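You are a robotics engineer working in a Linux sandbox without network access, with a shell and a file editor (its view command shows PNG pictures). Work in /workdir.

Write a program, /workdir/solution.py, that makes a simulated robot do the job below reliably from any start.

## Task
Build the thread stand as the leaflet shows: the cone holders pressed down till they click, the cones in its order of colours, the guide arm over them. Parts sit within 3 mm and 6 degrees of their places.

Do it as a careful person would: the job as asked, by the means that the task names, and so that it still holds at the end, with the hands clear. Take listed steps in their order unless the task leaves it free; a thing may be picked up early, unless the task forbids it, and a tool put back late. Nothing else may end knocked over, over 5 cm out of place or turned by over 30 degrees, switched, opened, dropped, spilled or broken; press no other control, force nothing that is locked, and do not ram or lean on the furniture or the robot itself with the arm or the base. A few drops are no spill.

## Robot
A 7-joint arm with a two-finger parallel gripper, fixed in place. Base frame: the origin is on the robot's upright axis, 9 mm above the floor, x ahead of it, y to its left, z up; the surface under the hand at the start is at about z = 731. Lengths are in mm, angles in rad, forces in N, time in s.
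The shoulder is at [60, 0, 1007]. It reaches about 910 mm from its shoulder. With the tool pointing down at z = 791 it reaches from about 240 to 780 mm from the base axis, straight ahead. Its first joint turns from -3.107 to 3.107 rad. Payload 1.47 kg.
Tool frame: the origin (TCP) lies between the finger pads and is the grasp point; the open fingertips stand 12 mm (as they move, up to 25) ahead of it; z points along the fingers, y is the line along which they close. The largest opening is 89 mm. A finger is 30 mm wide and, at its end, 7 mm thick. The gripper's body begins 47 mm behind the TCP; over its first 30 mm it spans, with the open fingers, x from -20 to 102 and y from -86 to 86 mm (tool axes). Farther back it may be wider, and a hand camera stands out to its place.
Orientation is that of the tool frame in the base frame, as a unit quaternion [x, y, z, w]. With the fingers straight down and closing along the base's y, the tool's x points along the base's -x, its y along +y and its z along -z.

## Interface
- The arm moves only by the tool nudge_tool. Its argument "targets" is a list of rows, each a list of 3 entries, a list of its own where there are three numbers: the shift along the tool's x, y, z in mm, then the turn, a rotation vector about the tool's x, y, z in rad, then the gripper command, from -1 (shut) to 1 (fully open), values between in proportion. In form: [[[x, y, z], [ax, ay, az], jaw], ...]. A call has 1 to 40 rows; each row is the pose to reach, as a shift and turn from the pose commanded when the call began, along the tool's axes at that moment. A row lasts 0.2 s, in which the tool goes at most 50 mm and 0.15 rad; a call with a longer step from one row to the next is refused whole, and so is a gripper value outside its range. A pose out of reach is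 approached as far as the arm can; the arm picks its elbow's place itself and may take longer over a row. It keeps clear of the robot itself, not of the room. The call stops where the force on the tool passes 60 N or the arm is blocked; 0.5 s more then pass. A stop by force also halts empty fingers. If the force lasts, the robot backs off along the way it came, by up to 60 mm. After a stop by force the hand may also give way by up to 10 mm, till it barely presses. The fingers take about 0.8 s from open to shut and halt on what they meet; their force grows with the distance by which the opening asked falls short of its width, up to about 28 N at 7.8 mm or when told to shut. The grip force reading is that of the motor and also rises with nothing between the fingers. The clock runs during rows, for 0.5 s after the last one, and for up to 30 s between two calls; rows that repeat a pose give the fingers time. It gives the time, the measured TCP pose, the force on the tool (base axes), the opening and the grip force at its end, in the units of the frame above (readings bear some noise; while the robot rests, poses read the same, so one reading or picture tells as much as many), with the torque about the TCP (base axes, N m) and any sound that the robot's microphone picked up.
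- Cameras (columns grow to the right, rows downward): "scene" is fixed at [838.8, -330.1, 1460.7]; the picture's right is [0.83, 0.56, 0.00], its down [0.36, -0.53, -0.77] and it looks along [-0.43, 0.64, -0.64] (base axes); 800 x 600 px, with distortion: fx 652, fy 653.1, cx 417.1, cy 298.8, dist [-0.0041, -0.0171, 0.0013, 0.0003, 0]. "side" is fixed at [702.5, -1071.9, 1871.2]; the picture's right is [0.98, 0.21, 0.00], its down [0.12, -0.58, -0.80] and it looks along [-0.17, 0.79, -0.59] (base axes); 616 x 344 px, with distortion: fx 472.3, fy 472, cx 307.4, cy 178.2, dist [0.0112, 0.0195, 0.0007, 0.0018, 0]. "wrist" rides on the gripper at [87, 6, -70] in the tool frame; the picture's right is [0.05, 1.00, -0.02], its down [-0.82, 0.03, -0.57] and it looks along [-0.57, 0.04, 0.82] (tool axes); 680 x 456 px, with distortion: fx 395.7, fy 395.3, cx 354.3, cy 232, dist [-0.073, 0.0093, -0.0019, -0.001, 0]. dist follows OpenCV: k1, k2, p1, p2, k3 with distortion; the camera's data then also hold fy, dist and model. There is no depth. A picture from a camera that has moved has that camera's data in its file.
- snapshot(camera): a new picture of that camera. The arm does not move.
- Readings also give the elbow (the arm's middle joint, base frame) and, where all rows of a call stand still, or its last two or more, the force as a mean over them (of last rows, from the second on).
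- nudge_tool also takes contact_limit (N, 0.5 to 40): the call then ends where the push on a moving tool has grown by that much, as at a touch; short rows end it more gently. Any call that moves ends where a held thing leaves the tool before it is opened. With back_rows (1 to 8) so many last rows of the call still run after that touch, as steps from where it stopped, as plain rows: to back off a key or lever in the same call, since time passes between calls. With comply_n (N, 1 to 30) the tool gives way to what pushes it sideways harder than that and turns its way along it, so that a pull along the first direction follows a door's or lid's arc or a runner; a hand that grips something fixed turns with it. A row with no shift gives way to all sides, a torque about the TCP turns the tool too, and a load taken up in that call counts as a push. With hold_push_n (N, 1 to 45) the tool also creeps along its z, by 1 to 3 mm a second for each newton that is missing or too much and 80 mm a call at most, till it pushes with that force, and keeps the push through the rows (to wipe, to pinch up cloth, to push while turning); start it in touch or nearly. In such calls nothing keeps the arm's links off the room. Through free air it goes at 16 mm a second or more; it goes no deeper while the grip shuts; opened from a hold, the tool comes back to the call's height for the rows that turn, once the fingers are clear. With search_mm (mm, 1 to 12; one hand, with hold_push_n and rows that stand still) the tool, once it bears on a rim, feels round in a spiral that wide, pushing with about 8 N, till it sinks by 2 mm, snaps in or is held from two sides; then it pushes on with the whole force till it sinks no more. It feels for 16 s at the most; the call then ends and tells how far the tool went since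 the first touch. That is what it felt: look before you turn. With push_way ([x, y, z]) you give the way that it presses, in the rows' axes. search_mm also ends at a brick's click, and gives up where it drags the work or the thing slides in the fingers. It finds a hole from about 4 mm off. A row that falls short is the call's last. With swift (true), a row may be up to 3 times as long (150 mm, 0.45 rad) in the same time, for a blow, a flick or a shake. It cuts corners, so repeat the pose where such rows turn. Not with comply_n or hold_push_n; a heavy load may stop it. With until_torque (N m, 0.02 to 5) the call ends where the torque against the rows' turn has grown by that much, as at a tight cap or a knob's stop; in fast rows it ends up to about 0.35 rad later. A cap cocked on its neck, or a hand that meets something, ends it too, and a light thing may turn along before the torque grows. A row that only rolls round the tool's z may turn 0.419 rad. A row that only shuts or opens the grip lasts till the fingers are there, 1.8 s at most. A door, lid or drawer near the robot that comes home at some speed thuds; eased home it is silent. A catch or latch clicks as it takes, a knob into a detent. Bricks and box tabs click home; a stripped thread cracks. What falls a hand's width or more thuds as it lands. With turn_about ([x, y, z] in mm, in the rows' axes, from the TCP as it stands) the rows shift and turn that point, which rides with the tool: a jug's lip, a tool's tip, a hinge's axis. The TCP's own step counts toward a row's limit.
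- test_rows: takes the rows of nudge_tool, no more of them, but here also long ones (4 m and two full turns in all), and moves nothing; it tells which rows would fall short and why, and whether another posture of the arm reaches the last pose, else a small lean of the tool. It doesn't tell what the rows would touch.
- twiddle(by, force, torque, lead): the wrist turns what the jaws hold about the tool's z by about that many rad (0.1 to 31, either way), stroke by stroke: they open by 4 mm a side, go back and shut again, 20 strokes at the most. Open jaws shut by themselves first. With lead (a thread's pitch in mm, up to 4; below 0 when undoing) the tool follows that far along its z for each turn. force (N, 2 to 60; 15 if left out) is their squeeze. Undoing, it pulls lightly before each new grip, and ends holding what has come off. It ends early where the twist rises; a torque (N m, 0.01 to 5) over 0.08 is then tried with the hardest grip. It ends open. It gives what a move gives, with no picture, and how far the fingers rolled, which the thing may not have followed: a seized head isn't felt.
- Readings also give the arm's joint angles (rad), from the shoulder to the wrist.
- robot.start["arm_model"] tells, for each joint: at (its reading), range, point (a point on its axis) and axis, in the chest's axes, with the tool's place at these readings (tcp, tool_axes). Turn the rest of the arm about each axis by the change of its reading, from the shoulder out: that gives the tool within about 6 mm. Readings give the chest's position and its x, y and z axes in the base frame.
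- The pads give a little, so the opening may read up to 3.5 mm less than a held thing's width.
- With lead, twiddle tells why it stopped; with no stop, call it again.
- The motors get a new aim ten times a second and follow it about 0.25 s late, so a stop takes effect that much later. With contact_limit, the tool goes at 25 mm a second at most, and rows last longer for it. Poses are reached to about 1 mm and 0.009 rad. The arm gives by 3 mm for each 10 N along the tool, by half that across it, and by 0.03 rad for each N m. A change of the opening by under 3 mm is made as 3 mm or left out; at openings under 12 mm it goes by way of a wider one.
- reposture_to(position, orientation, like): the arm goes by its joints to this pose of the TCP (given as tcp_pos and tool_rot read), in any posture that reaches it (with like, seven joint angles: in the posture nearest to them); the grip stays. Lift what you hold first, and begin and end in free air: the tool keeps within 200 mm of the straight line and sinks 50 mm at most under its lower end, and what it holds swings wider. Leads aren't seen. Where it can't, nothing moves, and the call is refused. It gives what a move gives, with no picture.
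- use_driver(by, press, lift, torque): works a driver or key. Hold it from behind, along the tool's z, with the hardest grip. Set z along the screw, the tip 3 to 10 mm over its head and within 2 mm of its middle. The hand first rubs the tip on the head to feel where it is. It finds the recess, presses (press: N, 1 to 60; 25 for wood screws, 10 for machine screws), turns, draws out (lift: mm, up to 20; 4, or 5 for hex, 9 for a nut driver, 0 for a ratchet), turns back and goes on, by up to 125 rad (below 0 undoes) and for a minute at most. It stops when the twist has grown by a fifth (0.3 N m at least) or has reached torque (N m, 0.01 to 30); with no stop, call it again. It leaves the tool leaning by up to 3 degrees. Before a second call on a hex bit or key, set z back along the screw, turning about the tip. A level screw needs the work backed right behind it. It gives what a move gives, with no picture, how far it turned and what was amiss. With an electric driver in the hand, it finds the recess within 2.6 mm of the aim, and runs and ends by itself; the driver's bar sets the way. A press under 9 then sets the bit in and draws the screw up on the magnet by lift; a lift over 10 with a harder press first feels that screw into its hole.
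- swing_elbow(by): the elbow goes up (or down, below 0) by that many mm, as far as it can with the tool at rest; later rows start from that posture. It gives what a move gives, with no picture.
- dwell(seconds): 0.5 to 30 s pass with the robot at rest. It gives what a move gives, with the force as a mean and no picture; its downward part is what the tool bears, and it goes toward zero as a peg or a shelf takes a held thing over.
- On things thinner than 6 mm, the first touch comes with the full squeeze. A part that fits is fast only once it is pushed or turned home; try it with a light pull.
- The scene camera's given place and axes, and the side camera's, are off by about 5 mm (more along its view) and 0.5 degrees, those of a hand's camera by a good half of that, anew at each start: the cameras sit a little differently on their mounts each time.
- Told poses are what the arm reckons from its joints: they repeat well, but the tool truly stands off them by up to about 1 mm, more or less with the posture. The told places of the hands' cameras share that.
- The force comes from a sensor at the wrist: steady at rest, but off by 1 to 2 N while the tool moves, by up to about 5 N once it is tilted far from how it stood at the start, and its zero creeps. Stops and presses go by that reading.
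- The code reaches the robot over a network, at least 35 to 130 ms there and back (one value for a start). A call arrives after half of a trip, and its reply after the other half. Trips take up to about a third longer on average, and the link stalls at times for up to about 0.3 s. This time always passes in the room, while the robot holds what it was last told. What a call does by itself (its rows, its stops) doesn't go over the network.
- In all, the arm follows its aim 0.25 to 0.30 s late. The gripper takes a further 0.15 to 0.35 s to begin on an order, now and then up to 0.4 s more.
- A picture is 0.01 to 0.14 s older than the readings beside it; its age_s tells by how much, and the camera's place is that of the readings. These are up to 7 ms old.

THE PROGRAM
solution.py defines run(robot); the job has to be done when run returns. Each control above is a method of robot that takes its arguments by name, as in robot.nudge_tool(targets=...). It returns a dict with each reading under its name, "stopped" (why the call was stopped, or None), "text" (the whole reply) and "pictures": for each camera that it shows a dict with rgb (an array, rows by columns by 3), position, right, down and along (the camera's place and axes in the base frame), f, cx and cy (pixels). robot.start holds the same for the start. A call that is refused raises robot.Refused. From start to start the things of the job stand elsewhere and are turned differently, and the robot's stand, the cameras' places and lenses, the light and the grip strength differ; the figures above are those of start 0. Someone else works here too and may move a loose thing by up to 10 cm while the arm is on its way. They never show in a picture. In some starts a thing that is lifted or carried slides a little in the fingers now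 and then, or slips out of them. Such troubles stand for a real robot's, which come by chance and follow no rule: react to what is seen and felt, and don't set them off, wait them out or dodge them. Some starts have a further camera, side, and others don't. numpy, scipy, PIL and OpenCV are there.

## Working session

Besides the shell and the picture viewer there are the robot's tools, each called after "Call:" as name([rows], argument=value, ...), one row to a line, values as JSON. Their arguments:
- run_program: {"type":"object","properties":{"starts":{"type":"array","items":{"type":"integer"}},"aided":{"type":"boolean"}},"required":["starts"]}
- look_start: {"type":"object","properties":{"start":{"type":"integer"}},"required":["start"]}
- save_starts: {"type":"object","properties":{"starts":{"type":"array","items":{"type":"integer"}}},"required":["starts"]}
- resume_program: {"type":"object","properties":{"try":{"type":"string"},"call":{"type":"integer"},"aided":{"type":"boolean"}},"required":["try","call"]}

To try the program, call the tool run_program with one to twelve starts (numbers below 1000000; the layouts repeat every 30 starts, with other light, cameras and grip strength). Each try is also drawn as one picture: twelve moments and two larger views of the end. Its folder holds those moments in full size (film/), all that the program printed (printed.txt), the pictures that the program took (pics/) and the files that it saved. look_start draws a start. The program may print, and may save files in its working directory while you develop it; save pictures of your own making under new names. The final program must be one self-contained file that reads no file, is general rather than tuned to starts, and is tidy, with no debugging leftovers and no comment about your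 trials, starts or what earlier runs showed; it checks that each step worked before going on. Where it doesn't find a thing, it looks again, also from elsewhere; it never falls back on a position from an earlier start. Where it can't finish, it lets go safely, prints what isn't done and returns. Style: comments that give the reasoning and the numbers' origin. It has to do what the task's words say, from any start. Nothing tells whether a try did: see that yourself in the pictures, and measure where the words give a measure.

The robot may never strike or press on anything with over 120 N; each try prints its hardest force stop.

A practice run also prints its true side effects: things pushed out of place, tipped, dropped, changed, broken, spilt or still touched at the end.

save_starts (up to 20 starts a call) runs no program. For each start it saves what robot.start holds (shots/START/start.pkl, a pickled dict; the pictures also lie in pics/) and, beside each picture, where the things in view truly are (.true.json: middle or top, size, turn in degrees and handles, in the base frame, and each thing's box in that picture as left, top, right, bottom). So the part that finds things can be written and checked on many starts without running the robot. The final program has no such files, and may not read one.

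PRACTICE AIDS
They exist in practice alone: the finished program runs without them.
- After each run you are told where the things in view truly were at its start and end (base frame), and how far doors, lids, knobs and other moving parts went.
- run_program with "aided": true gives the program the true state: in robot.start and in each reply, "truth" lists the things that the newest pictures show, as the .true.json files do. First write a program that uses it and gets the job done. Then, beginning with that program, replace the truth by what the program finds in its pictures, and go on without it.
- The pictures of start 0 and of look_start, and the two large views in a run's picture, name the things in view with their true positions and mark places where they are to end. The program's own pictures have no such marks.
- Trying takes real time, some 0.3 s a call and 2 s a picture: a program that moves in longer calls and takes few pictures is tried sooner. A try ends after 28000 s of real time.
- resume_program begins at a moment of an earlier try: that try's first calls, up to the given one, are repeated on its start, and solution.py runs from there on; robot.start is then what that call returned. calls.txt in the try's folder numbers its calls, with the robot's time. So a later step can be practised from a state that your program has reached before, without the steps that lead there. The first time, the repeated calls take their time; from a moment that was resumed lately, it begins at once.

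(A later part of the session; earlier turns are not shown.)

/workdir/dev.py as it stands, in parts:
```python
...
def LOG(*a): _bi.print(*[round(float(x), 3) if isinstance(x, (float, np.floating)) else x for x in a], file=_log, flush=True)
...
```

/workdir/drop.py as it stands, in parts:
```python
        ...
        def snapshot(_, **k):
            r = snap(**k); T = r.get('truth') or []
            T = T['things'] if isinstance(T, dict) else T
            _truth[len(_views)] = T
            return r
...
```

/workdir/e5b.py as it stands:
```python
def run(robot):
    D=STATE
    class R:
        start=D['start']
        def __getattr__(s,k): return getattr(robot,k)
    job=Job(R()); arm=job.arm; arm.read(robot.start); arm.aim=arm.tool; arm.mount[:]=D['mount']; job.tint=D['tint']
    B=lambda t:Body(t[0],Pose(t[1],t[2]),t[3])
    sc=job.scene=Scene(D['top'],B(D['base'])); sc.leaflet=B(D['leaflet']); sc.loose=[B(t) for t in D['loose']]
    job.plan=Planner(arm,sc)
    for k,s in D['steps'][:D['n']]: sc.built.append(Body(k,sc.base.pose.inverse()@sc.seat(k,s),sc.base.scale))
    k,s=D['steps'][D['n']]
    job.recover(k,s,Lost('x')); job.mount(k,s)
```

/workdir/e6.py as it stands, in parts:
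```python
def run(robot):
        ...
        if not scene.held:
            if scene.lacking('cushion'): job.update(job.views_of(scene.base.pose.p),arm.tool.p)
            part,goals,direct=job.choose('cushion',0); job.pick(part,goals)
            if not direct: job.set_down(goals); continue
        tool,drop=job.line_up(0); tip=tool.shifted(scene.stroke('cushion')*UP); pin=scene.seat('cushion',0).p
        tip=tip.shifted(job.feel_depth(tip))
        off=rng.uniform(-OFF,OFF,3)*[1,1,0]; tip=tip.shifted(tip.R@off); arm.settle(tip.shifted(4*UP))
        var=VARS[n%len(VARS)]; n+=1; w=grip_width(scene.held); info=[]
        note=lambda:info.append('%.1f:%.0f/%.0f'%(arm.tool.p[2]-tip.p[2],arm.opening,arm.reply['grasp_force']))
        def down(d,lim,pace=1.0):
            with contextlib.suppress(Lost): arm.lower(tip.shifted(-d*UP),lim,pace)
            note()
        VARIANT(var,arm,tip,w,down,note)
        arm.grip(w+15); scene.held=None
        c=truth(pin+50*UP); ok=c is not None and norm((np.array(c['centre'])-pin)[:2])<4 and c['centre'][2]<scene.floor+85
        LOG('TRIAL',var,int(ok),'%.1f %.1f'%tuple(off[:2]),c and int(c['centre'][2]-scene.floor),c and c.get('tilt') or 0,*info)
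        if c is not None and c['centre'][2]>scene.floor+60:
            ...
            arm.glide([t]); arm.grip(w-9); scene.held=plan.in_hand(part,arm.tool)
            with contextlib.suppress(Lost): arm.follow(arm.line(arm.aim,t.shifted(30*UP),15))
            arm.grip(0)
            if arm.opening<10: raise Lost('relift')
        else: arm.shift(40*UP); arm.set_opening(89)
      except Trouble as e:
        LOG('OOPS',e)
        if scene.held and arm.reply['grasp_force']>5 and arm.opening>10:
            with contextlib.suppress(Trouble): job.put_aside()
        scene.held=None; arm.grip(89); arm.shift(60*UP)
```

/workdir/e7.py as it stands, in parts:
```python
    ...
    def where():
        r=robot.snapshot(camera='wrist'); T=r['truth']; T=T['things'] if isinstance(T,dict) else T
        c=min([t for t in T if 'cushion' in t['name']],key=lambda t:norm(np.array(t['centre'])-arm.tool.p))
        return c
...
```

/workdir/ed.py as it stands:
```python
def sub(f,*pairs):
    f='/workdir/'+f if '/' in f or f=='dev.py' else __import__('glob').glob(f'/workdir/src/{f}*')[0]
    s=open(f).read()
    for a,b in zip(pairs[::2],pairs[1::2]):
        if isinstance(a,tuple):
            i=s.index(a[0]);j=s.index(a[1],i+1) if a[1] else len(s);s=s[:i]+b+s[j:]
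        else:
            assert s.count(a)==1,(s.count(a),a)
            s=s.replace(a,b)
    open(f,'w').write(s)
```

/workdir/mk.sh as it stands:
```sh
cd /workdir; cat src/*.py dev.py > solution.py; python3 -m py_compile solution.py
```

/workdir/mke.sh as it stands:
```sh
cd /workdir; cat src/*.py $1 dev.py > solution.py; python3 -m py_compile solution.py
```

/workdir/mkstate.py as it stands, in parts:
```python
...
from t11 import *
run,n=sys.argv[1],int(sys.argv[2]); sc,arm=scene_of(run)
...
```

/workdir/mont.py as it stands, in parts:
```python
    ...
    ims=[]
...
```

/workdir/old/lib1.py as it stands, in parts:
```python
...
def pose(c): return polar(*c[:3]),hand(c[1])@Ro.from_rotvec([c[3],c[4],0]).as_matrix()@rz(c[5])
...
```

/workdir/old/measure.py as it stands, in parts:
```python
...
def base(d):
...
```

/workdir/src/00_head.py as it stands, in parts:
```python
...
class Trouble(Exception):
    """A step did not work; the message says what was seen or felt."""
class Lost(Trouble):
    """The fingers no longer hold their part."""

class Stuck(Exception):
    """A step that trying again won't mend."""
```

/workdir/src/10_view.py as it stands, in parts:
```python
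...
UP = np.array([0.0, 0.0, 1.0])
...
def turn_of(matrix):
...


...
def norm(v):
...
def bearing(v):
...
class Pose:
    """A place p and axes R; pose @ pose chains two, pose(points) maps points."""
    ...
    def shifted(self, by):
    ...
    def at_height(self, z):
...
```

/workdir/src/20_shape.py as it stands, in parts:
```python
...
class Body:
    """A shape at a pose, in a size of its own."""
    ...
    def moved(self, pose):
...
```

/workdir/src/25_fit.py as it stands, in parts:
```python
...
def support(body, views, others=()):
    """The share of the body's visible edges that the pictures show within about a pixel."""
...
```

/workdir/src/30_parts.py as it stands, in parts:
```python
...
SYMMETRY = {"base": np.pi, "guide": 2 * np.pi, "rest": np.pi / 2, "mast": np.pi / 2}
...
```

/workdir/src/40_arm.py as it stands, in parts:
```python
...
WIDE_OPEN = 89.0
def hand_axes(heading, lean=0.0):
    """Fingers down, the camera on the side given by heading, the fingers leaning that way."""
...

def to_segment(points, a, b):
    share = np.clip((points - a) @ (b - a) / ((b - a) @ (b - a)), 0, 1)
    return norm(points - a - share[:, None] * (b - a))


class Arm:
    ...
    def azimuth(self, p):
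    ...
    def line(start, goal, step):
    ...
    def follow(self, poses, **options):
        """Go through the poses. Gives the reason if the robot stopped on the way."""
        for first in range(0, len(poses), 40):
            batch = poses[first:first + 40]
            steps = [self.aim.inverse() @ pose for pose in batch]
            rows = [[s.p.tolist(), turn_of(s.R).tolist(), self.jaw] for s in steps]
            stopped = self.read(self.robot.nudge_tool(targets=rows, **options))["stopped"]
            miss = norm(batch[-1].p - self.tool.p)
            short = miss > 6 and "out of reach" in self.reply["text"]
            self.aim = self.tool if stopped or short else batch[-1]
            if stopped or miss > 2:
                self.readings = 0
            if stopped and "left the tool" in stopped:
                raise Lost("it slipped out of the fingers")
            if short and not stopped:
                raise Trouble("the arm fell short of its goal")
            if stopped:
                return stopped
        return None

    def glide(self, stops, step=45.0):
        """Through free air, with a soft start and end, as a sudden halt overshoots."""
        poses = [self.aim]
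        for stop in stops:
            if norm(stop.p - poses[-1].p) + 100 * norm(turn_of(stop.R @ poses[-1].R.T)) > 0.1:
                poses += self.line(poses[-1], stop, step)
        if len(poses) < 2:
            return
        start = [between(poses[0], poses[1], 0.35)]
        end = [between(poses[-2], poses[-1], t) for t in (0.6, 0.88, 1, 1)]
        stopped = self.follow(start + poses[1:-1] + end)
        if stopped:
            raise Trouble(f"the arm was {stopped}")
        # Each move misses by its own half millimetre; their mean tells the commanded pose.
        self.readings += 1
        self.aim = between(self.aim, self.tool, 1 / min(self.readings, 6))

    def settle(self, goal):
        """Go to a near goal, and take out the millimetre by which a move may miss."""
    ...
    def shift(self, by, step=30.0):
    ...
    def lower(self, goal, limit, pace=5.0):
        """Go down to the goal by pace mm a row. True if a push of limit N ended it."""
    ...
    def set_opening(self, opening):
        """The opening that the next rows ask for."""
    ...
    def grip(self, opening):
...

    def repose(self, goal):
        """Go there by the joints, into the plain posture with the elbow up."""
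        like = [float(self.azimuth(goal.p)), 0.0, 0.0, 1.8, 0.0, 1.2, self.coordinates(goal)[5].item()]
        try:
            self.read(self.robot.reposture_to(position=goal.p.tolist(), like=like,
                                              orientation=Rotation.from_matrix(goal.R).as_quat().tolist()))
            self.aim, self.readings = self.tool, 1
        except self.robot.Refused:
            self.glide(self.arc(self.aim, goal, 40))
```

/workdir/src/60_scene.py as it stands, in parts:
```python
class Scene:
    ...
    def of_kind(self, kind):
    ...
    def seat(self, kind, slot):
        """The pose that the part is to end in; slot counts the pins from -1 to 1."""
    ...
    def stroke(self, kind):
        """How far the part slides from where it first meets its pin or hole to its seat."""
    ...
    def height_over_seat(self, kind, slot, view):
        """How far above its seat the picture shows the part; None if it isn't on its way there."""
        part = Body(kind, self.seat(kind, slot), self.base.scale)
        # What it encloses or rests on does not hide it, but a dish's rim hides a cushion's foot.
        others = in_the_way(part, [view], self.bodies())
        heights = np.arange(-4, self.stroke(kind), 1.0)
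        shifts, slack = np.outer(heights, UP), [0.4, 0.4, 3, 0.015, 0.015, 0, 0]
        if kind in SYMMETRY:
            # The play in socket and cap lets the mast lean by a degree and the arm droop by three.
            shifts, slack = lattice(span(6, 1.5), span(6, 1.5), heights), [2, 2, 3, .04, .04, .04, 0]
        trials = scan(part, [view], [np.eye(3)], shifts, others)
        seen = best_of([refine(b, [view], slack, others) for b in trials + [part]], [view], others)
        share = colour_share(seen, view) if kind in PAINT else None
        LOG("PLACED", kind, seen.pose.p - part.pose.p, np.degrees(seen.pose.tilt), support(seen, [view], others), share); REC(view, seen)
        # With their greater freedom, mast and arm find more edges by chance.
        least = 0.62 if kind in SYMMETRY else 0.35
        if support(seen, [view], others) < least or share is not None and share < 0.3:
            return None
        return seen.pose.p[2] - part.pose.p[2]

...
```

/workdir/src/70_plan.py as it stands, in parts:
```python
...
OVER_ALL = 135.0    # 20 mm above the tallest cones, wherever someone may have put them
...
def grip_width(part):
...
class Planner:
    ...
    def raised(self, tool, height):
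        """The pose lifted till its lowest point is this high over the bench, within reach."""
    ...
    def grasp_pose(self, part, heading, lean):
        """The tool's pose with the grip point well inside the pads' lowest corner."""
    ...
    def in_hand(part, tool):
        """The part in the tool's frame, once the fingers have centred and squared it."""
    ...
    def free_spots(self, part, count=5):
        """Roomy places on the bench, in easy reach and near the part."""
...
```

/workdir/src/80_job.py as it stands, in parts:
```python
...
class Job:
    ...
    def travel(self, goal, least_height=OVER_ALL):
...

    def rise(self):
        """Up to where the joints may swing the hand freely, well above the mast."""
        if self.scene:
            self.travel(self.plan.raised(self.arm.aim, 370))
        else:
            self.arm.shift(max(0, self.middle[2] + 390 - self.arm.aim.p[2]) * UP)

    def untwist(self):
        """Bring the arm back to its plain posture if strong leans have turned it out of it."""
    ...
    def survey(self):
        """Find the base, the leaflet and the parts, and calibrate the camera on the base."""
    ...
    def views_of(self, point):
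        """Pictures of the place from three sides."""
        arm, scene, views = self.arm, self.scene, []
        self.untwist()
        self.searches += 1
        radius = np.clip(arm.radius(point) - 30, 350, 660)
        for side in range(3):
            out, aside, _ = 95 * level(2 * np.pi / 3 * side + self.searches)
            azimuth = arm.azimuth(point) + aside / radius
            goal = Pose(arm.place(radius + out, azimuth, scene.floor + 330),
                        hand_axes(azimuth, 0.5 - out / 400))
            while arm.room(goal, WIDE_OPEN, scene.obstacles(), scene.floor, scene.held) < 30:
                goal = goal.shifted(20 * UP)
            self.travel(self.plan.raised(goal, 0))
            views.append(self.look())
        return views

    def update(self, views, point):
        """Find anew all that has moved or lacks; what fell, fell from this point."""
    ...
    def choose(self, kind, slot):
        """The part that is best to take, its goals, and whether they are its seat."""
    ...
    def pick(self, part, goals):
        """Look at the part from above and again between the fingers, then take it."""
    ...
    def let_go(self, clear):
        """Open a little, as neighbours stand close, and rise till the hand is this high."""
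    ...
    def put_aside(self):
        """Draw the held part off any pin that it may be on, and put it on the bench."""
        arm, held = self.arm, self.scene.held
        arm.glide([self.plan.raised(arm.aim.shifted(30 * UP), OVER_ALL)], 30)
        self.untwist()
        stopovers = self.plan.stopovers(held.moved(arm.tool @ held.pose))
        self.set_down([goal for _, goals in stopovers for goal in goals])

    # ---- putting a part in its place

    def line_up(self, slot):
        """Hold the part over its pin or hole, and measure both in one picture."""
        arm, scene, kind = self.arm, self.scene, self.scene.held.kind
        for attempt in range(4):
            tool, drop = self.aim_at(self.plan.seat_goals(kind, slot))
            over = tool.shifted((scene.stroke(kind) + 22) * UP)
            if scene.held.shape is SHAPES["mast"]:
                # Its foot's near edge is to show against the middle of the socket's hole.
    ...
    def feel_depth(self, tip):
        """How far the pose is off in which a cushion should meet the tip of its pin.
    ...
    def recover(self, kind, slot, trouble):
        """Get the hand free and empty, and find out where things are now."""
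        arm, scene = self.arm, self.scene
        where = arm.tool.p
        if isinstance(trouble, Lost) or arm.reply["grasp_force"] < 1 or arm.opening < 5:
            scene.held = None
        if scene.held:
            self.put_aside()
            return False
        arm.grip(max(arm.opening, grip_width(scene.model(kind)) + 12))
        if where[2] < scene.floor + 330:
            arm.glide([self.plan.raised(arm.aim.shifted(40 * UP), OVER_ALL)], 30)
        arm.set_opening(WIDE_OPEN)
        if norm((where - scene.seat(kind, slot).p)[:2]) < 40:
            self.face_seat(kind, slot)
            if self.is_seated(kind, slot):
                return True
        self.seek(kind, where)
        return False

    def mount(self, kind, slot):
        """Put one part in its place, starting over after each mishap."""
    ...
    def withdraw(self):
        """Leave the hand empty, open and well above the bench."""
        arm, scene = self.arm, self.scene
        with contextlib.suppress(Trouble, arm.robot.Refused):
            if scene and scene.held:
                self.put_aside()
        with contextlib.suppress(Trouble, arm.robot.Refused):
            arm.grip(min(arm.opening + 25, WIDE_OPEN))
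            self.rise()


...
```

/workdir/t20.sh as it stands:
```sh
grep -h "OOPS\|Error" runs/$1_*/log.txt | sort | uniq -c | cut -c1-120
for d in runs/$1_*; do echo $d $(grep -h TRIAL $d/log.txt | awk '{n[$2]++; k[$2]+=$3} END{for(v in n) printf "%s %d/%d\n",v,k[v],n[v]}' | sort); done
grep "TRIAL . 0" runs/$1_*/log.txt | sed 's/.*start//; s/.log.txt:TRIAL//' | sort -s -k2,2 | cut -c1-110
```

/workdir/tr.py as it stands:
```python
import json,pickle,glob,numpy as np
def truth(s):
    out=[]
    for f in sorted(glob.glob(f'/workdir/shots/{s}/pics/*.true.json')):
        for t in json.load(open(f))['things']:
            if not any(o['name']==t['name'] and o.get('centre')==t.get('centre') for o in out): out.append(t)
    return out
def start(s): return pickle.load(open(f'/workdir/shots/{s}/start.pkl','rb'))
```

```bash
cd /workdir && python3 - <<'E'
from ed import sub
sub('80',
'''        self.untwist()
        self.travel(self.plan.raised(Pose(place, hand_axes(seat.yaw + np.pi / 2, 0.1)), OVER_ALL))
''','''        goal = self.plan.raised(Pose(place, hand_axes(seat.yaw + np.pi / 2, 0.1)), OVER_ALL)
        for _ in range(2):      # the wrist may also turn over on the way
            self.untwist()
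            self.travel(goal)
''',
'''        arm.glide([self.plan.raised(arm.aim.shifted(30 * UP), OVER_ALL)], 30)
        self.untwist()
        stopovers''','''        self.lift_clear()
        self.untwist()
        stopovers''',
'''        if where[2] < scene.floor + 330:
            arm.glide([self.plan.raised(arm.aim.shifted(40 * UP), OVER_ALL)], 30)
''','''        self.lift_clear()
''',
'''    def rise(self):
''','''    def lift_clear(self):
        """Straight up from among the things on the bench, as far as the joints allow."""
        with contextlib.suppress(Short):
            self.arm.glide([self.plan.raised(self.arm.aim.shifted(35 * UP), OVER_ALL)], 30)

    def rise(self):
''',
'''            with contextlib.suppress(Trouble):
                self.rise()
            azimuth''','''            with contextlib.suppress(Short):
                self.rise()
            azimuth''',
('        with contextlib.suppress(Trouble, arm.robot.Refused):\n            if scene and scene.held:','\n\ndef run'),
'''        for put_down in (self.put_aside, self.put_aside, self.put_below):
            with contextlib.suppress(Trouble, arm.robot.Refused):
                if scene and scene.held and arm.holds():
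                    put_down()
        with contextlib.suppress(Trouble, arm.robot.Refused):
            arm.grip(min(arm.opening + 25, WIDE_OPEN))
            self.rise()
''',
'''    # ---- putting a part in its place
''','''    def put_below(self):
        """The last resort: lower the held part onto whatever is under it."""
        self.arm.lower(self.arm.aim.at_height(self.scene.floor), 3)
        self.let_go(OVER_ALL)

    # ---- putting a part in its place
''',
'''isinstance(trouble, Lost) or arm.reply["grasp_force"] < 1 or arm.opening < 5:''','''isinstance(trouble, Lost) or not arm.holds():''')
sub('40','''                raise Trouble("the arm fell short of its goal")''','''                raise Short("the arm fell short of its goal")''',
'''        stopped = self.follow(start + poses[1:-1] + end)
''','''        try:
            stopped = self.follow(start + poses[1:-1] + end)
        except Short:
            # A few steps back along the way bring the joints off their stops.
            reached = np.argmin([apart(pose, self.tool) for pose in poses])
            self.follow(self.path(poses[1:reached][::-1][:4], step)[1:])
            raise
''',
'''    def glide(self, stops, step=45.0):
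        """Through free air, with a soft start and end, as a sudden halt overshoots."""
        poses = [self.aim]
        for stop in stops:
            if norm(stop.p - poses[-1].p) + 100 * norm(turn_of(stop.R @ poses[-1].R.T)) > 0.1:
                poses += self.line(poses[-1], stop, step)
''','''    def path(self, stops, step):
        poses = [self.aim]
        for stop in stops:
            if apart(stop, poses[-1]) > 0.1:
                poses += self.line(poses[-1], stop, step)
        return poses

    def glide(self, stops, step=45.0):
        """Through free air, with a soft start and end, as a sudden halt overshoots."""
        poses = self.path(stops, step)
''',
'''def to_segment(''','''def apart(a, b):
    """The distance between two poses, with 100 mm counted for a rad."""
    return norm(a.p - b.p) + 100 * norm(turn_of(a.R @ b.R.T))


def to_segment(''',
'''    def repose(self, goal):''','''    def holds(self):
        return self.reply["grasp_force"] > 1 and self.opening > 5

    def repose(self, goal):''')
sub('00','''class Stuck(''','''class Short(Trouble):
    """A joint has come to its stop."""


class Stuck(''')
sub('60','''        # With their greater freedom, mast and arm find more edges by chance.
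        least = 0.62 if kind in SYMMETRY else 0.35
        if support(seen, [view], others) < least or share is not None and share < 0.3:
''','''        # With their greater freedom, mast and arm find more edges by chance; white shows fewest.
        least = 0.62 if kind in SYMMETRY else 0.4 if kind == "holder" else 0.53
        if support(seen, [view], others) < least or share is not None and share < 0.3:
''')
E
sh mk.sh; grep -h "left the tool" -r runs/014_start9/log.txt runs/014_start10/log.txt runs/011_start20/log.txt | cut -c1-260; grep -n -B7 -A1 "left the tool" runs/014_start10/log.txt | sed 's/  */ /g' | cut -c1-150 | head -40
```

```text
    152.3 grip<squeeze<pick<mount [665.9 209.7 768.1] F [-0.3 -0.1  0.1] op 44.1 2.1 q3 0.3  stopped in row 3: the held thing left the tool; the 
    160.7 glide<travel<thread<insert<mou [593.7 -79.2 881.8] F [-0.4  0.3  0. ] op 37.2 0.1 q3 -0.1  stopped in row 21: the held thing left the tool; the
    347.8 glide<travel<thread<insert<mou [681.8 125.2 879.1] F [-0.9 -0.5 -0.6] op 34.4 0.0 q3 0.1 {'heard': 'thud'} stopped in row 8: the held thing left the tool; the 
    366.2 grip<squeeze<pick<mount [688.3 160.8 768. ] F [-0.6  0.   0.3] op 45.6 12.7 q3 0.1  stopped in row 3: the held thing left the tool; the 
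    378.4 lower<insert<mount [ 559.3 -134.5  835.8] F [-0.2 -0.1 -0.2] op 40.3 1.9 q3 -0.4  stopped in row 3: the held thing left the tool; the 
    557.5 glide<travel<thread<insert<mou [ 363.5 -570.   963.8] F [-0.1  0.3 -0.4] op 34.4 0.0 q3 -0.3 {'heard': 'thud'} stopped in row 9: the held thing left the tool; the 
    742.3 glide<travel<thread<insert<mou [ 364.3 -572.1  853.9] F [-0.4  0.  -0.2] op 27.9 0.0 q3 -0.3  stopped in row 5: the held thing left the tool; the 
    789.5 lower<thread<insert<mount [ 509.8 -213.9  843.2] F [-0.7  1.3  0.5] op 30.0 6.6 q3 -0.3  stopped in row 11: the held thing left the tool; the
    818.4 glide<travel<thread<insert<mou [868.9 182.6 834.9] F [-1.2  0.  -1.1] op 27.9 0.0 q3 -0.0  stopped in row 5: the held thing left the tool; the 
    153.9 glide<travel<thread<insert<mou [301.1 495.4 873.6] F [-0.2  0.   0. ] op 34.7 0.0 q3 -0.4  stopped in row 27: the held thing left the tool; the
    144.9 glide<travel<thread<insert<mou [217.7 524.2 803.8] F [-0.3  0.3  0. ] op 41.2 1.0 q3 0.1  stopped in row 3: the held thing left the tool; the 
    203.3 grip<pick<mount [216.1 524.  775.3] F [-0.4  0.   0.6] op 47.6 1.0 q3 0.1  stopped in row 3: the held thing left the tool; the 
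    241.6 grip<pick<mount [459.9 527.  776.2] F [-0.7 -0.1  2.5] op 40.7 1.5 q3 0.0  stopped in row 3: the held thing left the tool; the 
    288.0 grip<pick<mount [216.  525.6 776. ] F [-0.6 -0.1  2.6] op 41.2 2.3 q3 0.1  stopped in row 3: the held thing left the tool; the 
    335.4 grip<pick<mount [ 69.  670.3 776. ] F [-0.4  0.1  2.1] op 40.7 1.1 q3 0.2  stopped in row 3: the held thing left the tool; the 
    373.5 grip<pick<mount [ 68.4 670.8 776.4] F [-0.5  0.   2.1] op 40.7 1.6 q3 0.2  stopped in row 3: the held thing left the tool; the 
161- 144.5 lower<pick<mount [-49.5 611.2 755.7] F [ 0. -0.1 -0.1] op 70.7 0.0 q3 0.2 
162- VIEW 24 pick<mount
163-SIGHT cushion [-49.39 613.01 732.51] [0.21 1.45 0. ] yaw 0.0 tilt 0.0 sup 0.43 col 0.965
164- 146.5 grip<squeeze<pick<mount [-49.7 611.8 757.3] F [-0.2 0.4 2.6] op 43.2 2.8 q3 0.2 
165- 148.1 grip<squeeze<pick<mount [-49.7 612.2 758. ] F [-0.2 0.1 3.3] op 37.6 6.5 q3 0.1 
166-GRIP 52.567 37.6
167-ROUTE 110 20.878
168: 153.9 glide<travel<thread<insert<mou [301.1 495.4 873.6] F [-0.2 0. 0. ] op 34.7 0.0 q3 -0.4 stopped in row 27: the held thing left the tool; the
169-PRINT cushion: it slipped out of the fingers
```

```bash
cd /workdir && cat > e9.py <<'E'
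NTRIAL=27; VARS='ABL'
def run(robot):
    job=Job(robot); job.survey(); arm,scene,plan=job.arm,job.scene,job.plan
    job.mount('holder',0)
    def truth(near):
        r=robot.snapshot(camera='wrist'); T=r['truth']; T=T['things'] if isinstance(T,dict) else T
        return min([t for t in T if 'cushion' in t['name']],key=lambda t:norm(np.array(t['centre'])-near),default=None)
    state={'var':'A'}
    fol=arm.follow
    def follow(poses,**k):
        try: return fol(poses,**k)
        except Lost:
            if arm.reply['grasp_force']>0.6 and arm.opening>10 and not k:
                LOG('SPUR',arm.reply['grasp_force'])
                i=np.argmin([apart(p,arm.tool) for p in poses]); return follow(arm.path(poses[i+1:],30)[1:]+poses[-1:]*2)
            raise
    arm.follow=follow
    def shut_on(part):
        arm.grip(grip_width(part)-9 if state['var']=='L' else 0); state['f']=arm.reply['grasp_force']; state['t']=arm.reply['time_s']
    job.shut_on=shut_on
    n=0; pin=scene.seat('cushion',0).p; spot=None
    for _ in range(2*NTRIAL):
      if n>=NTRIAL: break
      stage='pick'
      try:
        var=state['var']=VARS[n%len(VARS)]
        if not scene.of_kind('cushion'): job.update(job.views_of(scene.base.pose.p),arm.tool.p)
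        part,goals,direct=job.choose('cushion',0)
        if not direct: scene.loose.remove(part); continue
        job.pick(part,goals); n+=1; stage='carry'
        z0=scene.held.pose.p.copy()
        tool,drop=job.line_up(0); tip=tool.shifted(scene.stroke('cushion')*UP); pin=scene.seat('cushion',0).p
        w=grip_width(scene.held); info=['f%.1f'%state['f']]
        note=lambda:info.append('%.1f:%.0f/%.0f'%(arm.tool.p[2]-tip.p[2],arm.opening,arm.reply['grasp_force']))
        def down(d,lim,pace=1.0):
            with contextlib.suppress(Lost): arm.lower(tip.shifted(-d*UP),lim,pace)
            note()
        if var=='L':
            c=truth(arm.tool.p); info+=['creep%.1f'%(arm.tool(z0)[2]+4.8*scene.base.scale-c['centre'][2]),'t%s'%c.get('tilt')]
            arm.glide([tip.shifted(12*UP),tip.shifted(5*UP)]); down(12,4,1.5)
        else:
            tip=tip.shifted(job.feel_depth(tip))
            if var=='A': down(0,4); arm.set_opening(w-5); down(5,12); down(10,12)
            else:
                down(8,2.5,0.7)
                with contextlib.suppress(Lost): arm.grip(w-5)
                note(); down(12,12)
        arm.grip(w+15); scene.held=None; stage='after'
        c=truth(pin+50*UP); ok=c is not None and norm((np.array(c['centre'])-pin)[:2])<4 and c['centre'][2]<scene.floor+85
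        LOG('TRIAL',var,int(ok),c and int(c['centre'][2]-scene.floor),c and c.get('tilt') or 0,*info)
        if c is not None and c['centre'][2]>scene.floor+60:
            part=Body('cushion',Pose([*pin[:2],scene.floor+67.9*scene.base.scale+1]),scene.base.scale)
            t=plan.grasp_pose(part,bearing(tip.R[:,0]),0); t=t.shifted((c['centre'][2]-5-part.pose.p[2])*UP*(not ok)-3*UP)
            arm.glide([t]); arm.grip(w-9); scene.held=plan.in_hand(part,arm.tool)
            with contextlib.suppress(Lost): arm.follow(arm.line(arm.aim,t.shifted(35*UP),12))
            arm.grip(0)
            if arm.opening<10: raise Lost('relift')
            if spot is None: spot=plan.free_spots(part)[0]
            g=plan.grasp_pose(part.moved(Pose(spot)),arm.azimuth(spot),0)
            job.travel(g.shifted(8*UP),60); arm.lower(g,3); job.let_go(60)
            c=truth(spot)
            if c and not c.get('tilt'): scene.loose.append(part.moved(Pose([*c['centre'][:2],scene.floor])))
            else: LOG('OOPS set down',c and c.get('tilt'))
        else: arm.shift(40*UP); arm.set_opening(89)
      except Trouble as e:
        LOG('OOPS',stage,var,e)
        if stage=='carry': LOG('TRIAL',var,0,'carry',state['f'],arm.reply['time_s']-state['t'],str(e)[:20])
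        if scene.held and arm.reply['grasp_force']>0.6 and arm.opening>10:
            with contextlib.suppress(Trouble): job.put_aside()
        scene.held=None; arm.grip(89); arm.shift(60*UP)
E
sh mke.sh e9.py
```

```text
(no output)
```

Call:
run_program(starts=[10,9,130,20,3,17], aided=true)

```text
start 10: the program ran to its end; ended at 2151 s after 1007 calls; force stops 0; side effects: none; picture: runs/030_start10/film.png
truly, at the start (base frame, mm): spool dish middle [432.0, 614.0, 736.0], turned -154.0 degrees; spool cushion middle [283.0, 361.0, 735.0], turned -16.0 degrees; gold topstitch cone middle [174.0, 427.0, 786.0], turned 74.0 degrees; spool dish middle [16.0, 694.0, 736.0], turned 41.0 degrees; spool cushion middle [556.0, 522.0, 735.0], turned -21.0 degrees; rust topstitch cone middle [680.0, 125.0, 786.0], turned -160.0 degrees; spool dish middle [138.0, 539.0, 736.0], turned 169.0 degrees; spool cushion middle [-49.0, 613.0, 735.0], turned -121.0 degrees; navy topstitch cone middle [440.0, 203.0, 786.0], turned 72.0 degrees; square mast middle [699.0, 447.0, 867.0], turned 121.0 degrees; thread guide arm middle [161.0, 755.0, 746.0], turned 23.0 degrees; cone holder middle [525.0, 95.0, 752.0], turned 173.0 degrees; cone holder middle [532.0, 225.0, 752.0], turned 162.0 degrees; cone holder middle [367.0, 318.0, 752.0], turned 168.0 degrees; thread stand base middle [392.0, 462.0, 779.0], turned -34.0 degrees
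truly, at the end (base frame, mm): spool dish middle [432.0, 614.0, 736.0], turned -154.0 degrees; spool cushion middle [657.0, 304.0, 735.0], turned -79.0 degrees; gold topstitch cone middle [174.0, 427.0, 786.0], turned 74.0 degrees; spool dish middle [16.0, 694.0, 736.0], turned 41.0 degrees; spool cushion middle [672.0, 301.0, 746.0], turned 11.0 degrees; rust topstitch cone middle [680.0, 125.0, 786.0], turned -160.0 degrees; spool dish middle [138.0, 539.0, 736.0], turned 169.0 degrees; spool cushion middle [379.0, 444.0, 803.0], turned 100.0 degrees; navy topstitch cone middle [440.0, 203.0, 786.0], turned 72.0 degrees; square mast middle [699.0, 447.0, 867.0], turned 121.0 degrees; thread guide arm middle [161.0, 755.0, 746.0], turned 23.0 degrees; cone holder middle [379.0, 444.0, 777.0], turned 127.0 degrees; cone holder middle [532.0, 225.0, 752.0], turned 162.0 degrees; cone holder middle [367.0, 318.0, 752.0], turned 168.0 degrees; mast rest middle [680.0, 462.0, 749.0], turned -67.0 degrees; thread stand base middle [392.0, 462.0, 779.0], turned -34.0 degrees

start 9: the program ran to its end; ended at 1631 s after 692 calls; force stops 0; side effects: none; picture: runs/030_start9/film.png
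truly, at the start (base frame, mm): spool dish middle [589.0, 172.0, 749.0], turned 135.0 degrees; spool cushion middle [663.0, 211.0, 749.0], turned 157.0 degrees; gold topstitch cone middle [312.0, -418.0, 796.0], turned 30.0 degrees; spool dish middle [720.0, 279.0, 749.0], turned -131.0 degrees; spool cushion middle [427.0, -97.0, 749.0], turned -29.0 degrees; rust topstitch cone middle [583.0, -378.0, 796.0], turned 58.0 degrees; spool dish middle [486.0, -21.0, 749.0], turned -149.0 degrees; spool cushion middle [871.0, 192.0, 749.0], turned 78.0 degrees; navy topstitch cone middle [396.0, -205.0, 796.0], turned 55.0 degrees; square mast middle [447.0, -426.0, 872.0], turned 165.0 degrees; thread guide arm middle [679.0, 15.0, 759.0], turned -16.0 degrees; cone holder middle [218.0, -376.0, 764.0], turned -146.0 degrees; cone holder middle [544.0, -563.0, 764.0], turned -103.0 degrees; cone holder middle [327.0, -286.0, 764.0], turned -123.0 degrees; thread stand base middle [529.0, -219.0, 789.0], turned -122.0 degrees
truly, at the end (base frame, mm): spool dish middle [589.0, 172.0, 749.0], turned 135.0 degrees; spool cushion middle [446.0, -190.0, 749.0], turned 103.0 degrees; gold topstitch cone middle [312.0, -418.0, 796.0], turned 30.0 degrees; spool dish middle [720.0, 279.0, 749.0], turned -131.0 degrees; spool cushion middle [513.0, -208.0, 812.0], turned -171.0 degrees; rust topstitch cone middle [583.0, -378.0, 796.0], turned 58.0 degrees; spool dish middle [486.0, -21.0, 749.0], turned -149.0 degrees; spool cushion middle [659.0, -130.0, 757.0], turned 31.0 degrees; navy topstitch cone middle [396.0, -205.0, 796.0], turned 55.0 degrees; square mast middle [447.0, -426.0, 872.0], turned 165.0 degrees; thread guide arm middle [679.0, 15.0, 759.0], turned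 -16.0 degrees; cone holder middle [218.0, -376.0, 764.0], turned -146.0 degrees; cone holder middle [544.0, -563.0, 764.0], turned -103.0 degrees; cone holder middle [513.0, -208.0, 787.0], turned 151.0 degrees; thread stand base middle [531.0, -220.0, 789.0], turned -122.0 degrees

start 130: the program ran to its end; ended at 1786 s after 819 calls; force stops 0; side effects: none; picture: runs/030_start130/film.png
truly, at the start (base frame, mm): spool dish middle [432.0, 614.0, 736.0], turned -154.0 degrees; spool cushion middle [283.0, 361.0, 735.0], turned -16.0 degrees; gold topstitch cone middle [174.0, 427.0, 786.0], turned 74.0 degrees; spool dish middle [16.0, 694.0, 736.0], turned 41.0 degrees; spool cushion middle [556.0, 522.0, 735.0], turned -21.0 degrees; rust topstitch cone middle [680.0, 125.0, 786.0], turned -160.0 degrees; spool dish middle [138.0, 539.0, 736.0], turned 169.0 degrees; spool cushion middle [-49.0, 613.0, 735.0], turned -121.0 degrees; navy topstitch cone middle [440.0, 203.0, 786.0], turned 72.0 degrees; square mast middle [699.0, 447.0, 867.0], turned 121.0 degrees; thread guide arm middle [161.0, 755.0, 746.0], turned 23.0 degrees; cone holder middle [525.0, 95.0, 752.0], turned 173.0 degrees; cone holder middle [532.0, 225.0, 752.0], turned 162.0 degrees; cone holder middle [367.0, 318.0, 752.0], turned 168.0 degrees; thread stand base middle [392.0, 462.0, 779.0], turned -34.0 degrees
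truly, at the end (base frame, mm): spool dish middle [432.0, 614.0, 736.0], turned -154.0 degrees; spool cushion middle [672.0, 303.0, 746.0], turned -108.0 degrees; gold topstitch cone middle [174.0, 427.0, 786.0], turned 74.0 degrees; spool dish middle [16.0, 694.0, 736.0], turned 41.0 degrees; spool cushion middle [670.0, 300.0, 756.0], turned -79.0 degrees; rust topstitch cone middle [680.0, 125.0, 786.0], turned -160.0 degrees; spool dish middle [138.0, 539.0, 736.0], turned 169.0 degrees; spool cushion middle [674.0, 297.0, 735.0], turned 160.0 degrees; navy topstitch cone middle [440.0, 203.0, 786.0], turned 72.0 degrees; square mast middle [699.0, 447.0, 867.0], turned 121.0 degrees; thread guide arm middle [161.0, 755.0, 746.0], turned 23.0 degrees; cone holder middle [379.0, 444.0, 779.0], turned 123.0 degrees; cone holder middle [532.0, 225.0, 752.0], turned 162.0 degrees; cone holder middle [367.0, 318.0, 752.0], turned 168.0 degrees; mast rest middle [680.0, 462.0, 749.0], turned -67.0 degrees; thread stand base middle [392.0, 463.0, 779.0], turned -34.0 degrees

start 20: the program ran to its end; ended at 1571 s after 564 calls; force stops 0; side effects: none; picture: runs/030_start20/film.png
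truly, at the start (base frame, mm): spool dish middle [315.0, 315.0, 755.0], turned 149.0 degrees; spool cushion middle [70.0, 669.0, 754.0], turned 19.0 degrees; gold topstitch cone middle [413.0, 283.0, 801.0], turned 15.0 degrees; spool dish middle [299.0, 586.0, 755.0], turned 46.0 degrees; spool cushion middle [462.0, 525.0, 754.0], turned 179.0 degrees; rust topstitch cone middle [891.0, 180.0, 801.0], turned -98.0 degrees; spool dish middle [243.0, 437.0, 755.0], turned -95.0 degrees; spool cushion middle [218.0, 523.0, 754.0], turned -133.0 degrees; navy topstitch cone middle [539.0, 81.0, 801.0], turned 30.0 degrees; square mast middle [632.0, 243.0, 875.0], turned 125.0 degrees; thread guide arm middle [182.0, 706.0, 764.0], turned 133.0 degrees; cone holder middle [778.0, 227.0, 770.0], turned 3.0 degrees; cone holder middle [596.0, 23.0, 770.0], turned -65.0 degrees; cone holder middle [510.0, 190.0, 770.0], turned 140.0 degrees; thread stand base middle [468.0, 376.0, 794.0], turned -26.0 degrees; mast rest middle [632.0, 243.0, 767.0], turned -55.0 degrees
truly, at the end (base frame, mm): spool dish middle [315.0, 315.0, 755.0], turned 149.0 degrees; spool cushion middle [459.0, 358.0, 838.0], turned -72.0 degrees; gold topstitch cone middle [413.0, 283.0, 801.0], turned 15.0 degrees; spool dish middle [299.0, 586.0, 755.0], turned 46.0 degrees; spool cushion middle [459.0, 358.0, 820.0], turned 158.0 degrees; rust topstitch cone middle [891.0, 180.0, 801.0], turned -98.0 degrees; spool dish middle [243.0, 437.0, 755.0], turned -95.0 degrees; spool cushion middle [459.0, 358.0, 829.0], turned 132.0 degrees; navy topstitch cone middle [594.0, 97.0, 801.0], turned 32.0 degrees; square mast middle [632.0, 243.0, 875.0], turned 125.0 degrees; thread guide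 arm middle [182.0, 706.0, 764.0], turned 133.0 degrees; cone holder middle [778.0, 227.0, 770.0], turned 3.0 degrees; cone holder middle [596.0, 23.0, 770.0], turned -65.0 degrees; cone holder middle [459.0, 358.0, 795.0], turned 59.0 degrees; thread stand base middle [468.0, 376.0, 794.0], turned -26.0 degrees
cone holder: the fingers met something on their way down

start 3: the program ran to its end; ended at 1524 s after 766 calls; force stops 0; side effects: none; picture: runs/030_start3/film.png
truly, at the start (base frame, mm): spool dish middle [610.0, 30.0, 754.0], turned -49.0 degrees; spool cushion middle [595.0, 172.0, 754.0], turned -22.0 degrees; gold topstitch cone middle [607.0, -131.0, 806.0], turned 126.0 degrees; spool dish middle [524.0, 475.0, 754.0], turned 67.0 degrees; spool cushion middle [462.0, 212.0, 754.0], turned 31.0 degrees; rust topstitch cone middle [351.0, -291.0, 806.0], turned -179.0 degrees; spool dish middle [471.0, 352.0, 754.0], turned -66.0 degrees; spool cushion middle [343.0, 128.0, 754.0], turned -92.0 degrees; navy topstitch cone middle [324.0, -33.0, 806.0], turned 171.0 degrees; square mast middle [574.0, -237.0, 889.0], turned -170.0 degrees; thread guide arm middle [693.0, 413.0, 765.0], turned -114.0 degrees; cone holder middle [555.0, -357.0, 771.0], turned 170.0 degrees; cone holder middle [285.0, -146.0, 771.0], turned 119.0 degrees; cone holder middle [378.0, -227.0, 771.0], turned 91.0 degrees; thread stand base middle [472.0, 5.0, 798.0], turned -94.0 degrees; thread stand leaflet middle [813.0, 52.0, 881.0], turned -99.0 degrees
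truly, at the end (base frame, mm): spool dish middle [610.0, 30.0, 754.0], turned -49.0 degrees; spool cushion middle [474.0, -376.0, 754.0], turned -87.0 degrees; gold topstitch cone middle [607.0, -131.0, 806.0], turned 126.0 degrees; spool dish middle [524.0, 475.0, 754.0], turned 67.0 degrees; spool cushion middle [462.0, 212.0, 754.0], turned 31.0 degrees; rust topstitch cone middle [351.0, -291.0, 806.0], turned -179.0 degrees; spool dish middle [471.0, 352.0, 754.0], turned -66.0 degrees; spool cushion middle [450.0, 7.0, 826.0], turned 162.0 degrees; navy topstitch cone middle [324.0, -33.0, 806.0], turned 171.0 degrees; square mast middle [574.0, -237.0, 889.0], turned -170.0 degrees; thread guide arm middle [693.0, 413.0, 765.0], turned -114.0 degrees; cone holder middle [449.0, 6.0, 798.0], turned 107.0 degrees; cone holder middle [285.0, -146.0, 771.0], turned 119.0 degrees; cone holder middle [378.0, -227.0, 771.0], turned 91.0 degrees; mast rest middle [574.0, -237.0, 768.0], turned -72.0 degrees; thread stand base middle [472.0, 5.0, 798.0], turned -94.0 degrees

start 17: the program ran to its end; ended at 1891 s after 812 calls; force stops 0; side effects: none; picture: runs/030_start17/film.png
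truly, at the start (base frame, mm): spool dish middle [101.0, 485.0, 753.0], turned -143.0 degrees; spool cushion middle [111.0, 617.0, 753.0], turned 140.0 degrees; gold topstitch cone middle [380.0, 204.0, 801.0], turned 41.0 degrees; spool dish middle [284.0, 292.0, 753.0], turned -10.0 degrees; spool cushion middle [207.0, 554.0, 753.0], turned -132.0 degrees; rust topstitch cone middle [660.0, 143.0, 801.0], turned 171.0 degrees; spool dish middle [386.0, 604.0, 753.0], turned 4.0 degrees; spool cushion middle [126.0, 367.0, 753.0], turned 72.0 degrees; navy topstitch cone middle [625.0, 37.0, 801.0], turned -86.0 degrees; square mast middle [588.0, 320.0, 878.0], turned 50.0 degrees; thread guide arm middle [221.0, 710.0, 763.0], turned 125.0 degrees; cone holder middle [348.0, 275.0, 768.0], turned -55.0 degrees; cone holder middle [471.0, 140.0, 768.0], turned 68.0 degrees; cone holder middle [572.0, 128.0, 768.0], turned 40.0 degrees; thread stand base middle [402.0, 426.0, 794.0], turned -24.0 degrees; mast rest middle [588.0, 320.0, 765.0], turned -47.0 degrees
truly, at the end (base frame, mm): spool dish middle [101.0, 485.0, 753.0], turned -143.0 degrees; spool cushion middle [394.0, 407.0, 813.0], turned 21.0 degrees; gold topstitch cone middle [380.0, 204.0, 801.0], turned 41.0 degrees; spool dish middle [284.0, 292.0, 753.0], turned -10.0 degrees; spool cushion middle [207.0, 526.0, 762.0], turned -131.0 degrees; rust topstitch cone middle [660.0, 143.0, 801.0], turned 171.0 degrees; spool dish middle [386.0, 604.0, 753.0], turned 4.0 degrees; spool cushion middle [205.0, 528.0, 753.0], turned 33.0 degrees; navy topstitch cone middle [625.0, 37.0, 801.0], turned -86.0 degrees; square mast middle [588.0, 320.0, 878.0], turned 50.0 degrees; thread guide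 arm middle [221.0, 710.0, 763.0], turned 125.0 degrees; cone holder middle [348.0, 275.0, 768.0], turned -55.0 degrees; cone holder middle [393.0, 406.0, 787.0], turned 25.0 degrees; cone holder middle [572.0, 128.0, 768.0], turned 40.0 degrees; thread stand base middle [402.0, 426.0, 794.0], turned -24.0 degrees; thread stand leaflet middle [525.0, 748.0, 880.0], turned -33.0 degrees
```

```bash
cd /workdir; sh t20.sh 030; grep -h "TRIAL L 1" runs/030_*/log.txt | awk '{printf "%s %s %s; ", $6,$7,$8}' | cut -c1-1500
```

```text
      3 OOPS after A relift
      1 OOPS after B it slipped out of the fingers
      1 OOPS after B relift
      2 OOPS after L relift
      1 OOPS carry A it slipped out of the fingers
      1 OOPS carry A the picture doesn't show it sitting in the fingers as it was taken
      1 OOPS carry B the picture doesn't show it sitting in the fingers as it was taken
      6 OOPS carry L it slipped out of the fingers
      1 OOPS carry L the picture doesn't show it sitting in the fingers as it was taken
     38 OOPS pick A it lies where the hand can't take it
     38 OOPS pick A no picture shows it
      1 OOPS pick A the fingers met something on their way down
     41 OOPS pick A the picture doesn't show the cushion as it was thought to lie
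     34 OOPS pick B the picture doesn't show the cushion as it was thought to lie
     13 OOPS pick L it lies where the hand can't take it
     10 OOPS pick L no picture shows it
     32 OOPS pick L the picture doesn't show the cushion as it was thought to lie
runs/030_start10 A 8/8 B 7/7 L 6/7
runs/030_start130 A 5/5 B 5/5 L 3/4
runs/030_start17 A 2/2 B 2/2 L 1/2
runs/030_start20 A 2/2 B 2/2 L 0/2
runs/030_start3 A 8/9 B 8/9 L 8/9
runs/030_start9 A 3/4 B 4/4 L 3/4
3 A 0 carry 25.1 7.3 the picture doesn't 
9 A 0 carry 25.2 5.7 it slipped out of th
3 B 0 carry 24.8 7.3 the picture doesn't 
10 L 0 carry 11.5 2.7 it slipped out of th
130 L 0 carry 5.2 2.4 it slipped out of th
17 L 0 carry 4.3 2.8 it slipped out of th
20 L 0 carry 1.8 4.9 it slipped out of th
20 L 0 carry 2.2 5.0 it slipped out of th
3 L 0 carry 6.9 7.3 the picture doesn't 
9 L 0 carry 0.1 7.7 it slipped out of th
f2.3 creep3.1 t0; f2.5 creep-0.4 t0; f2.6 creep-0.9 t1; f2.5 creep-1.0 t0; f2.7 creep0.3 t0; f2.5 creep0.3 t0; f4.4 creep1.2 t0; f5.4 creep1.3 t0; f4.0 creep1.4 t0; f1.7 creep1.3 t0; f2.7 creep0.7 t0; f2.8 creep0.8 t0; f3.5 creep0.8 t0; f3.0 creep6.1 t0; f2.7 creep0.6 t0; f2.0 creep1.3 t0; f2.4 creep0.9 t0; f2.6 creep1.5 t0; f1.7 creep3.5 t1; f0.9 creep0.4 t0; f3.1 creep7.3 t2; 
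```

```bash
cd /workdir && grep -n "=====\|PLACED\|PRINT" runs/025_start130/log.txt | tail -8 | cut -c1-150; grep -n "let_go<insert" runs/025_start130/log.txt | tail -2 | cut -c1-120; cat t11.py | head -30; cat off.py
```

```text
121:PLACED dish [ 0.14  0.05 -0.99] 0.182 0.921 0.96
122:===== dish 1
148:PLACED dish [-0.31  0.51  0.04] 0.538 0.906 0.956
149:===== cushion -1
187:PLACED cushion [ 0.14 -0.07  3.79] 0.129 0.441 0.372
198:PLACED cushion [0.11 0.18 3.36] 0.151 0.428 0.772
209:PLACED cushion [0.19 0.16 3.14] 0.213 0.459 0.769
210:PRINT Stopped: it stays 3 mm above its seat. Not mounted: cushion, cushion, cushion, cone holder, cone holder, cone holder, gold cone, rust cone, 
183:    240.9 grip<let_go<insert<mount [301.1 496.2 788.4] F [0.  0.3 0.3] op 63.9 0.1 q3 -0.4/0.3 1234  
184:    243.1 glide<let_go<insert<mount [301.9 496.8 891.6] F [0.  0.4 0. ] op 63.9 0.0 q3 -0.4/0.2 1262  
from off import *
import sys
LOG=lambda *a:None
import off; off.LOG=LOG
def scene_of(run):
    st=int(run.split('start')[1]); V=load(run,range(5)); painted(V,st%30)
    B=V[0].bodies; base=[b for b in B if b.kind=='base'][0]
    sc=Scene(find_top(V,base.pose.p),base); sc.leaflet=[b for b in B if b.kind=='leaflet'][0]
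    sc.loose=[b for b in B if b.kind not in('base','leaflet')]
    return sc,Arm(FakeRobot(st%30))
STEPS=[(k,s) for k in('dish','cushion','holder') for s in(-1,0,1)]+list(zip(CONES,(-1,0,1)))+[('mast',0),('guide',0)]
def case(sc0,arm,rng,kinds,near_stand):
    sc=copy.copy(sc0); sc.loose=list(sc0.loose); sc.built=[]
    n=rng.choice([i for i,s in enumerate(STEPS) if s[0] in kinds])
    for k,s in STEPS[:n]:
        sc.loose.remove(sc.of_kind(k)[0]); sc.built.append(Body(k,sc.base.pose.inverse()@sc.seat(k,s),sc.base.scale))
    k,s=STEPS[n]; old=sc.of_kind(k)[0]; sc.loose.remove(old)
    for _ in range(3000):
        if k=='mast': b=laid(Body('mast',Pose(R=turn([np.pi/2,0,0])),sc.base.scale,SHAPES['fallen mast']),sc.floor)
        else:
            W=ways_of_lying(sc.model(k)); b=W[{'dish':rng.choice([0,2]),'cushion':0,'guide':rng.choice([0,1])}.get(k,rng.choice([1,1,1,1,1,1,1,2]))]
        at=(sc.base.middle()+rng.normal(0,70,3)) if near_stand else old.middle()+rng.uniform(0,.6)*(sc.seat(k,s).p-old.middle())+rng.normal(0,60,3)
        b=b.moved(Pose(b.pose.p,about_z(rng.uniform(0,6.28))@b.pose.R)); b=b.moved(b.pose.shifted((at-b.middle())*[1,1,0]))
        o=sc.base.own(b.middle())
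        if abs(o[0])<130 and -41<o[1]<83: b=b.moved(b.pose.shifted(PLATE_TOP*sc.base.scale*UP))
        skin=b.world(np.vstack(b.shape.skin))
        if within(sc.top,b.middle())>30 and arm.radius(b.middle())<790 and min(min(x.distance(skin).min(),b.distance(x.world(np.vstack(x.shape.skin))).min()) for x in sc.bodies())>-0.5: break
    others=sc.of_kind(k); sc.loose=[x for x in sc.loose if x not in others]+[Body('rest',x.pose,x.scale,x.shape) for x in others]+[b]
    return sc,k,s,b
def play(sc,arm,k,s):
import glob,sys,time,pickle
LOG=lambda *a: print(*[round(float(x),3) if isinstance(x,float) else x for x in a]); REC=lambda *a: None
for f in sorted(glob.glob('/workdir/src/*.py')): exec(compile(open(f).read(),f,'exec'))
from tr import *
from mont import mont
np.set_printoptions(precision=2,suppress=True,linewidth=200)
def load(run,idx=None,mount=None):
    P=pickle.load(open(f'/workdir/runs/{run}/views.pkl','rb'));V=[]
    for i in (range(len(P)) if idx is None else idx):
        if i>=len(P):break
        p=dict(P[i]);p['rgb']=cv2.imdecode(p['rgb'],1)
        v=View(p,Pose(p['p'],p['R']),p['opening'],P[-1]['mount'] if mount is None else mount);v.tag=p['tag'];v.n=i%len(P)
        v.bodies=[Body(k,Pose(a,R),s) for k,a,R,s in p['bodies']];V.append(v)
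    return V
def draw(v,bodies=None,k=1,gam=0.8):
    im=cv2.resize((255*(v.rgb[...,::-1]/255.)**gam).astype(np.uint8),None,fx=k,fy=k,interpolation=cv2.INTER_CUBIC)
    for b in (v.bodies if bodies is None else bodies):
        for q in (b.trace(v,b.edges_in(v))[0]+.5)*k-.5: cv2.circle(im,tuple(int(x) for x in np.round(q*8)),7,(255,0,255),-1,16,3)
    cv2.putText(im,f'{v.n} {v.tag[:30]}',(5,20),0,0.6,(0,255,255),2)
    return im
class FakeRobot:
    def __init__(s,st): s.start=start(st)
def painted(V,st):
    c=start(st)['pictures']['scene'];m=c['position']+c['along']*(740-c['position'][2])/c['along'][2]
    t=bench_tint(V[:5],m)
    for v in V:v.paint=paints(v,t)
    return V
if __name__=='__main__':
    V=load(sys.argv[1],eval(sys.argv[2]));mont([draw(v) for v in V],int(sys.argv[3]),'/workdir/v/a.png',int(sys.argv[4]))
```

```bash
cd /workdir && grep " 243.1 " runs/025_start130/calls.txt; python3 mkstate.py 025_start130 3 && cat state.py e5b.py > e5.py && sh mke.sh e5.py; sed -n 165,186p runs/025_start130/log.txt | sed 's/  */ /g' | cut -c1-150
```

```text
99 243.1 s nudge_tool
 VIEW 30 line_up<thread<insert<mount
HELD [ 1.82 0.15 25.17] [ 0.02 -0.1 -0.23] [-0.56 -0.04 -0. ] 0.833 0.833
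BASE [-1.6 1.26 0. ] 0.054 0.781
 222.5 glide<feel_depth<thread<insert [308.7 492. 859.6] F [0. 0.3 0.2] op 35.6 19.2 q3 -0.4/0.2 1255 
 225.1 lower<feel_depth<thread<insert [308.9 492. 854.3] F [-0.1 0.2 0.6] op 35.6 18.9 q3 -0.4/0.2 1255 stopped in row 10: the force on the tool chang
FEEL 1.222 [-0.1 0.2 0.6]
 226.8 glide<feel_depth<thread<insert [308.6 492. 858.3] F [0. 0.3 0. ] op 35.6 18.8 q3 -0.4/0.2 1256 
 228.5 glide<settle<feel_depth<thread [301.8 496.5 858.5] F [0.1 0.4 0.1] op 35.6 19.2 q3 -0.4/0.2 1256 
 229.5 settle<feel_depth<thread<inser [301.8 496.5 858.5] F [0. 0.4 0.1] op 35.6 18.7 q3 -0.4/0.2 1256 
 231.0 lower<ease_on<thread<insert<mo [301.6 496.7 853.9] F [0. 0.4 0. ] op 35.6 18.4 q3 -0.4/0.2 1254 
TIP [ 0.15 0.01 -0.4 ]
 232.7 lower<ease_on<thread<insert<mo [301.9 497. 848.9] F [0. 0.4 0.2] op 46.7 0.0 q3 -0.4/0.2 1253 
 234.3 lower<ease_on<thread<insert<mo [302. 496.5 844.2] F [0. 0.2 0.6] op 46.7 0.0 q3 -0.4/0.2 1251 
 236.2 lower<ease_on<thread<insert<mo [302. 496.7 838.2] F [0.2 0.2 0.4] op 46.7 0.2 q3 -0.4/0.2 1249 
 VIEW 31 ease_on<thread<insert<mount
HELD [ 2.08 0.85 25.47] [ 0.17 -0.72 0.31] [0.29 1.04 0. ] 0.177 0.169
 239.2 lower<insert<mount [301.2 496.1 788.1] F [-0.3 0.4 0.3] op 46.7 0.0 q3 -0.4/0.3 1234 
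OVER SEAT [-0.25 -0.59 11.38] 12
 240.9 grip<let_go<insert<mount [301.1 496.2 788.4] F [0. 0.3 0.3] op 63.9 0.1 q3 -0.4/0.3 1234 
 243.1 glide<let_go<insert<mount [301.9 496.8 891.6] F [0. 0.4 0. ] op 63.9 0.0 q3 -0.4/0.2 1262 
 VIEW 32 look_at_seat<is_seated<mount
BASE [0.23 0.08 0. ] -0.048 0.719
```

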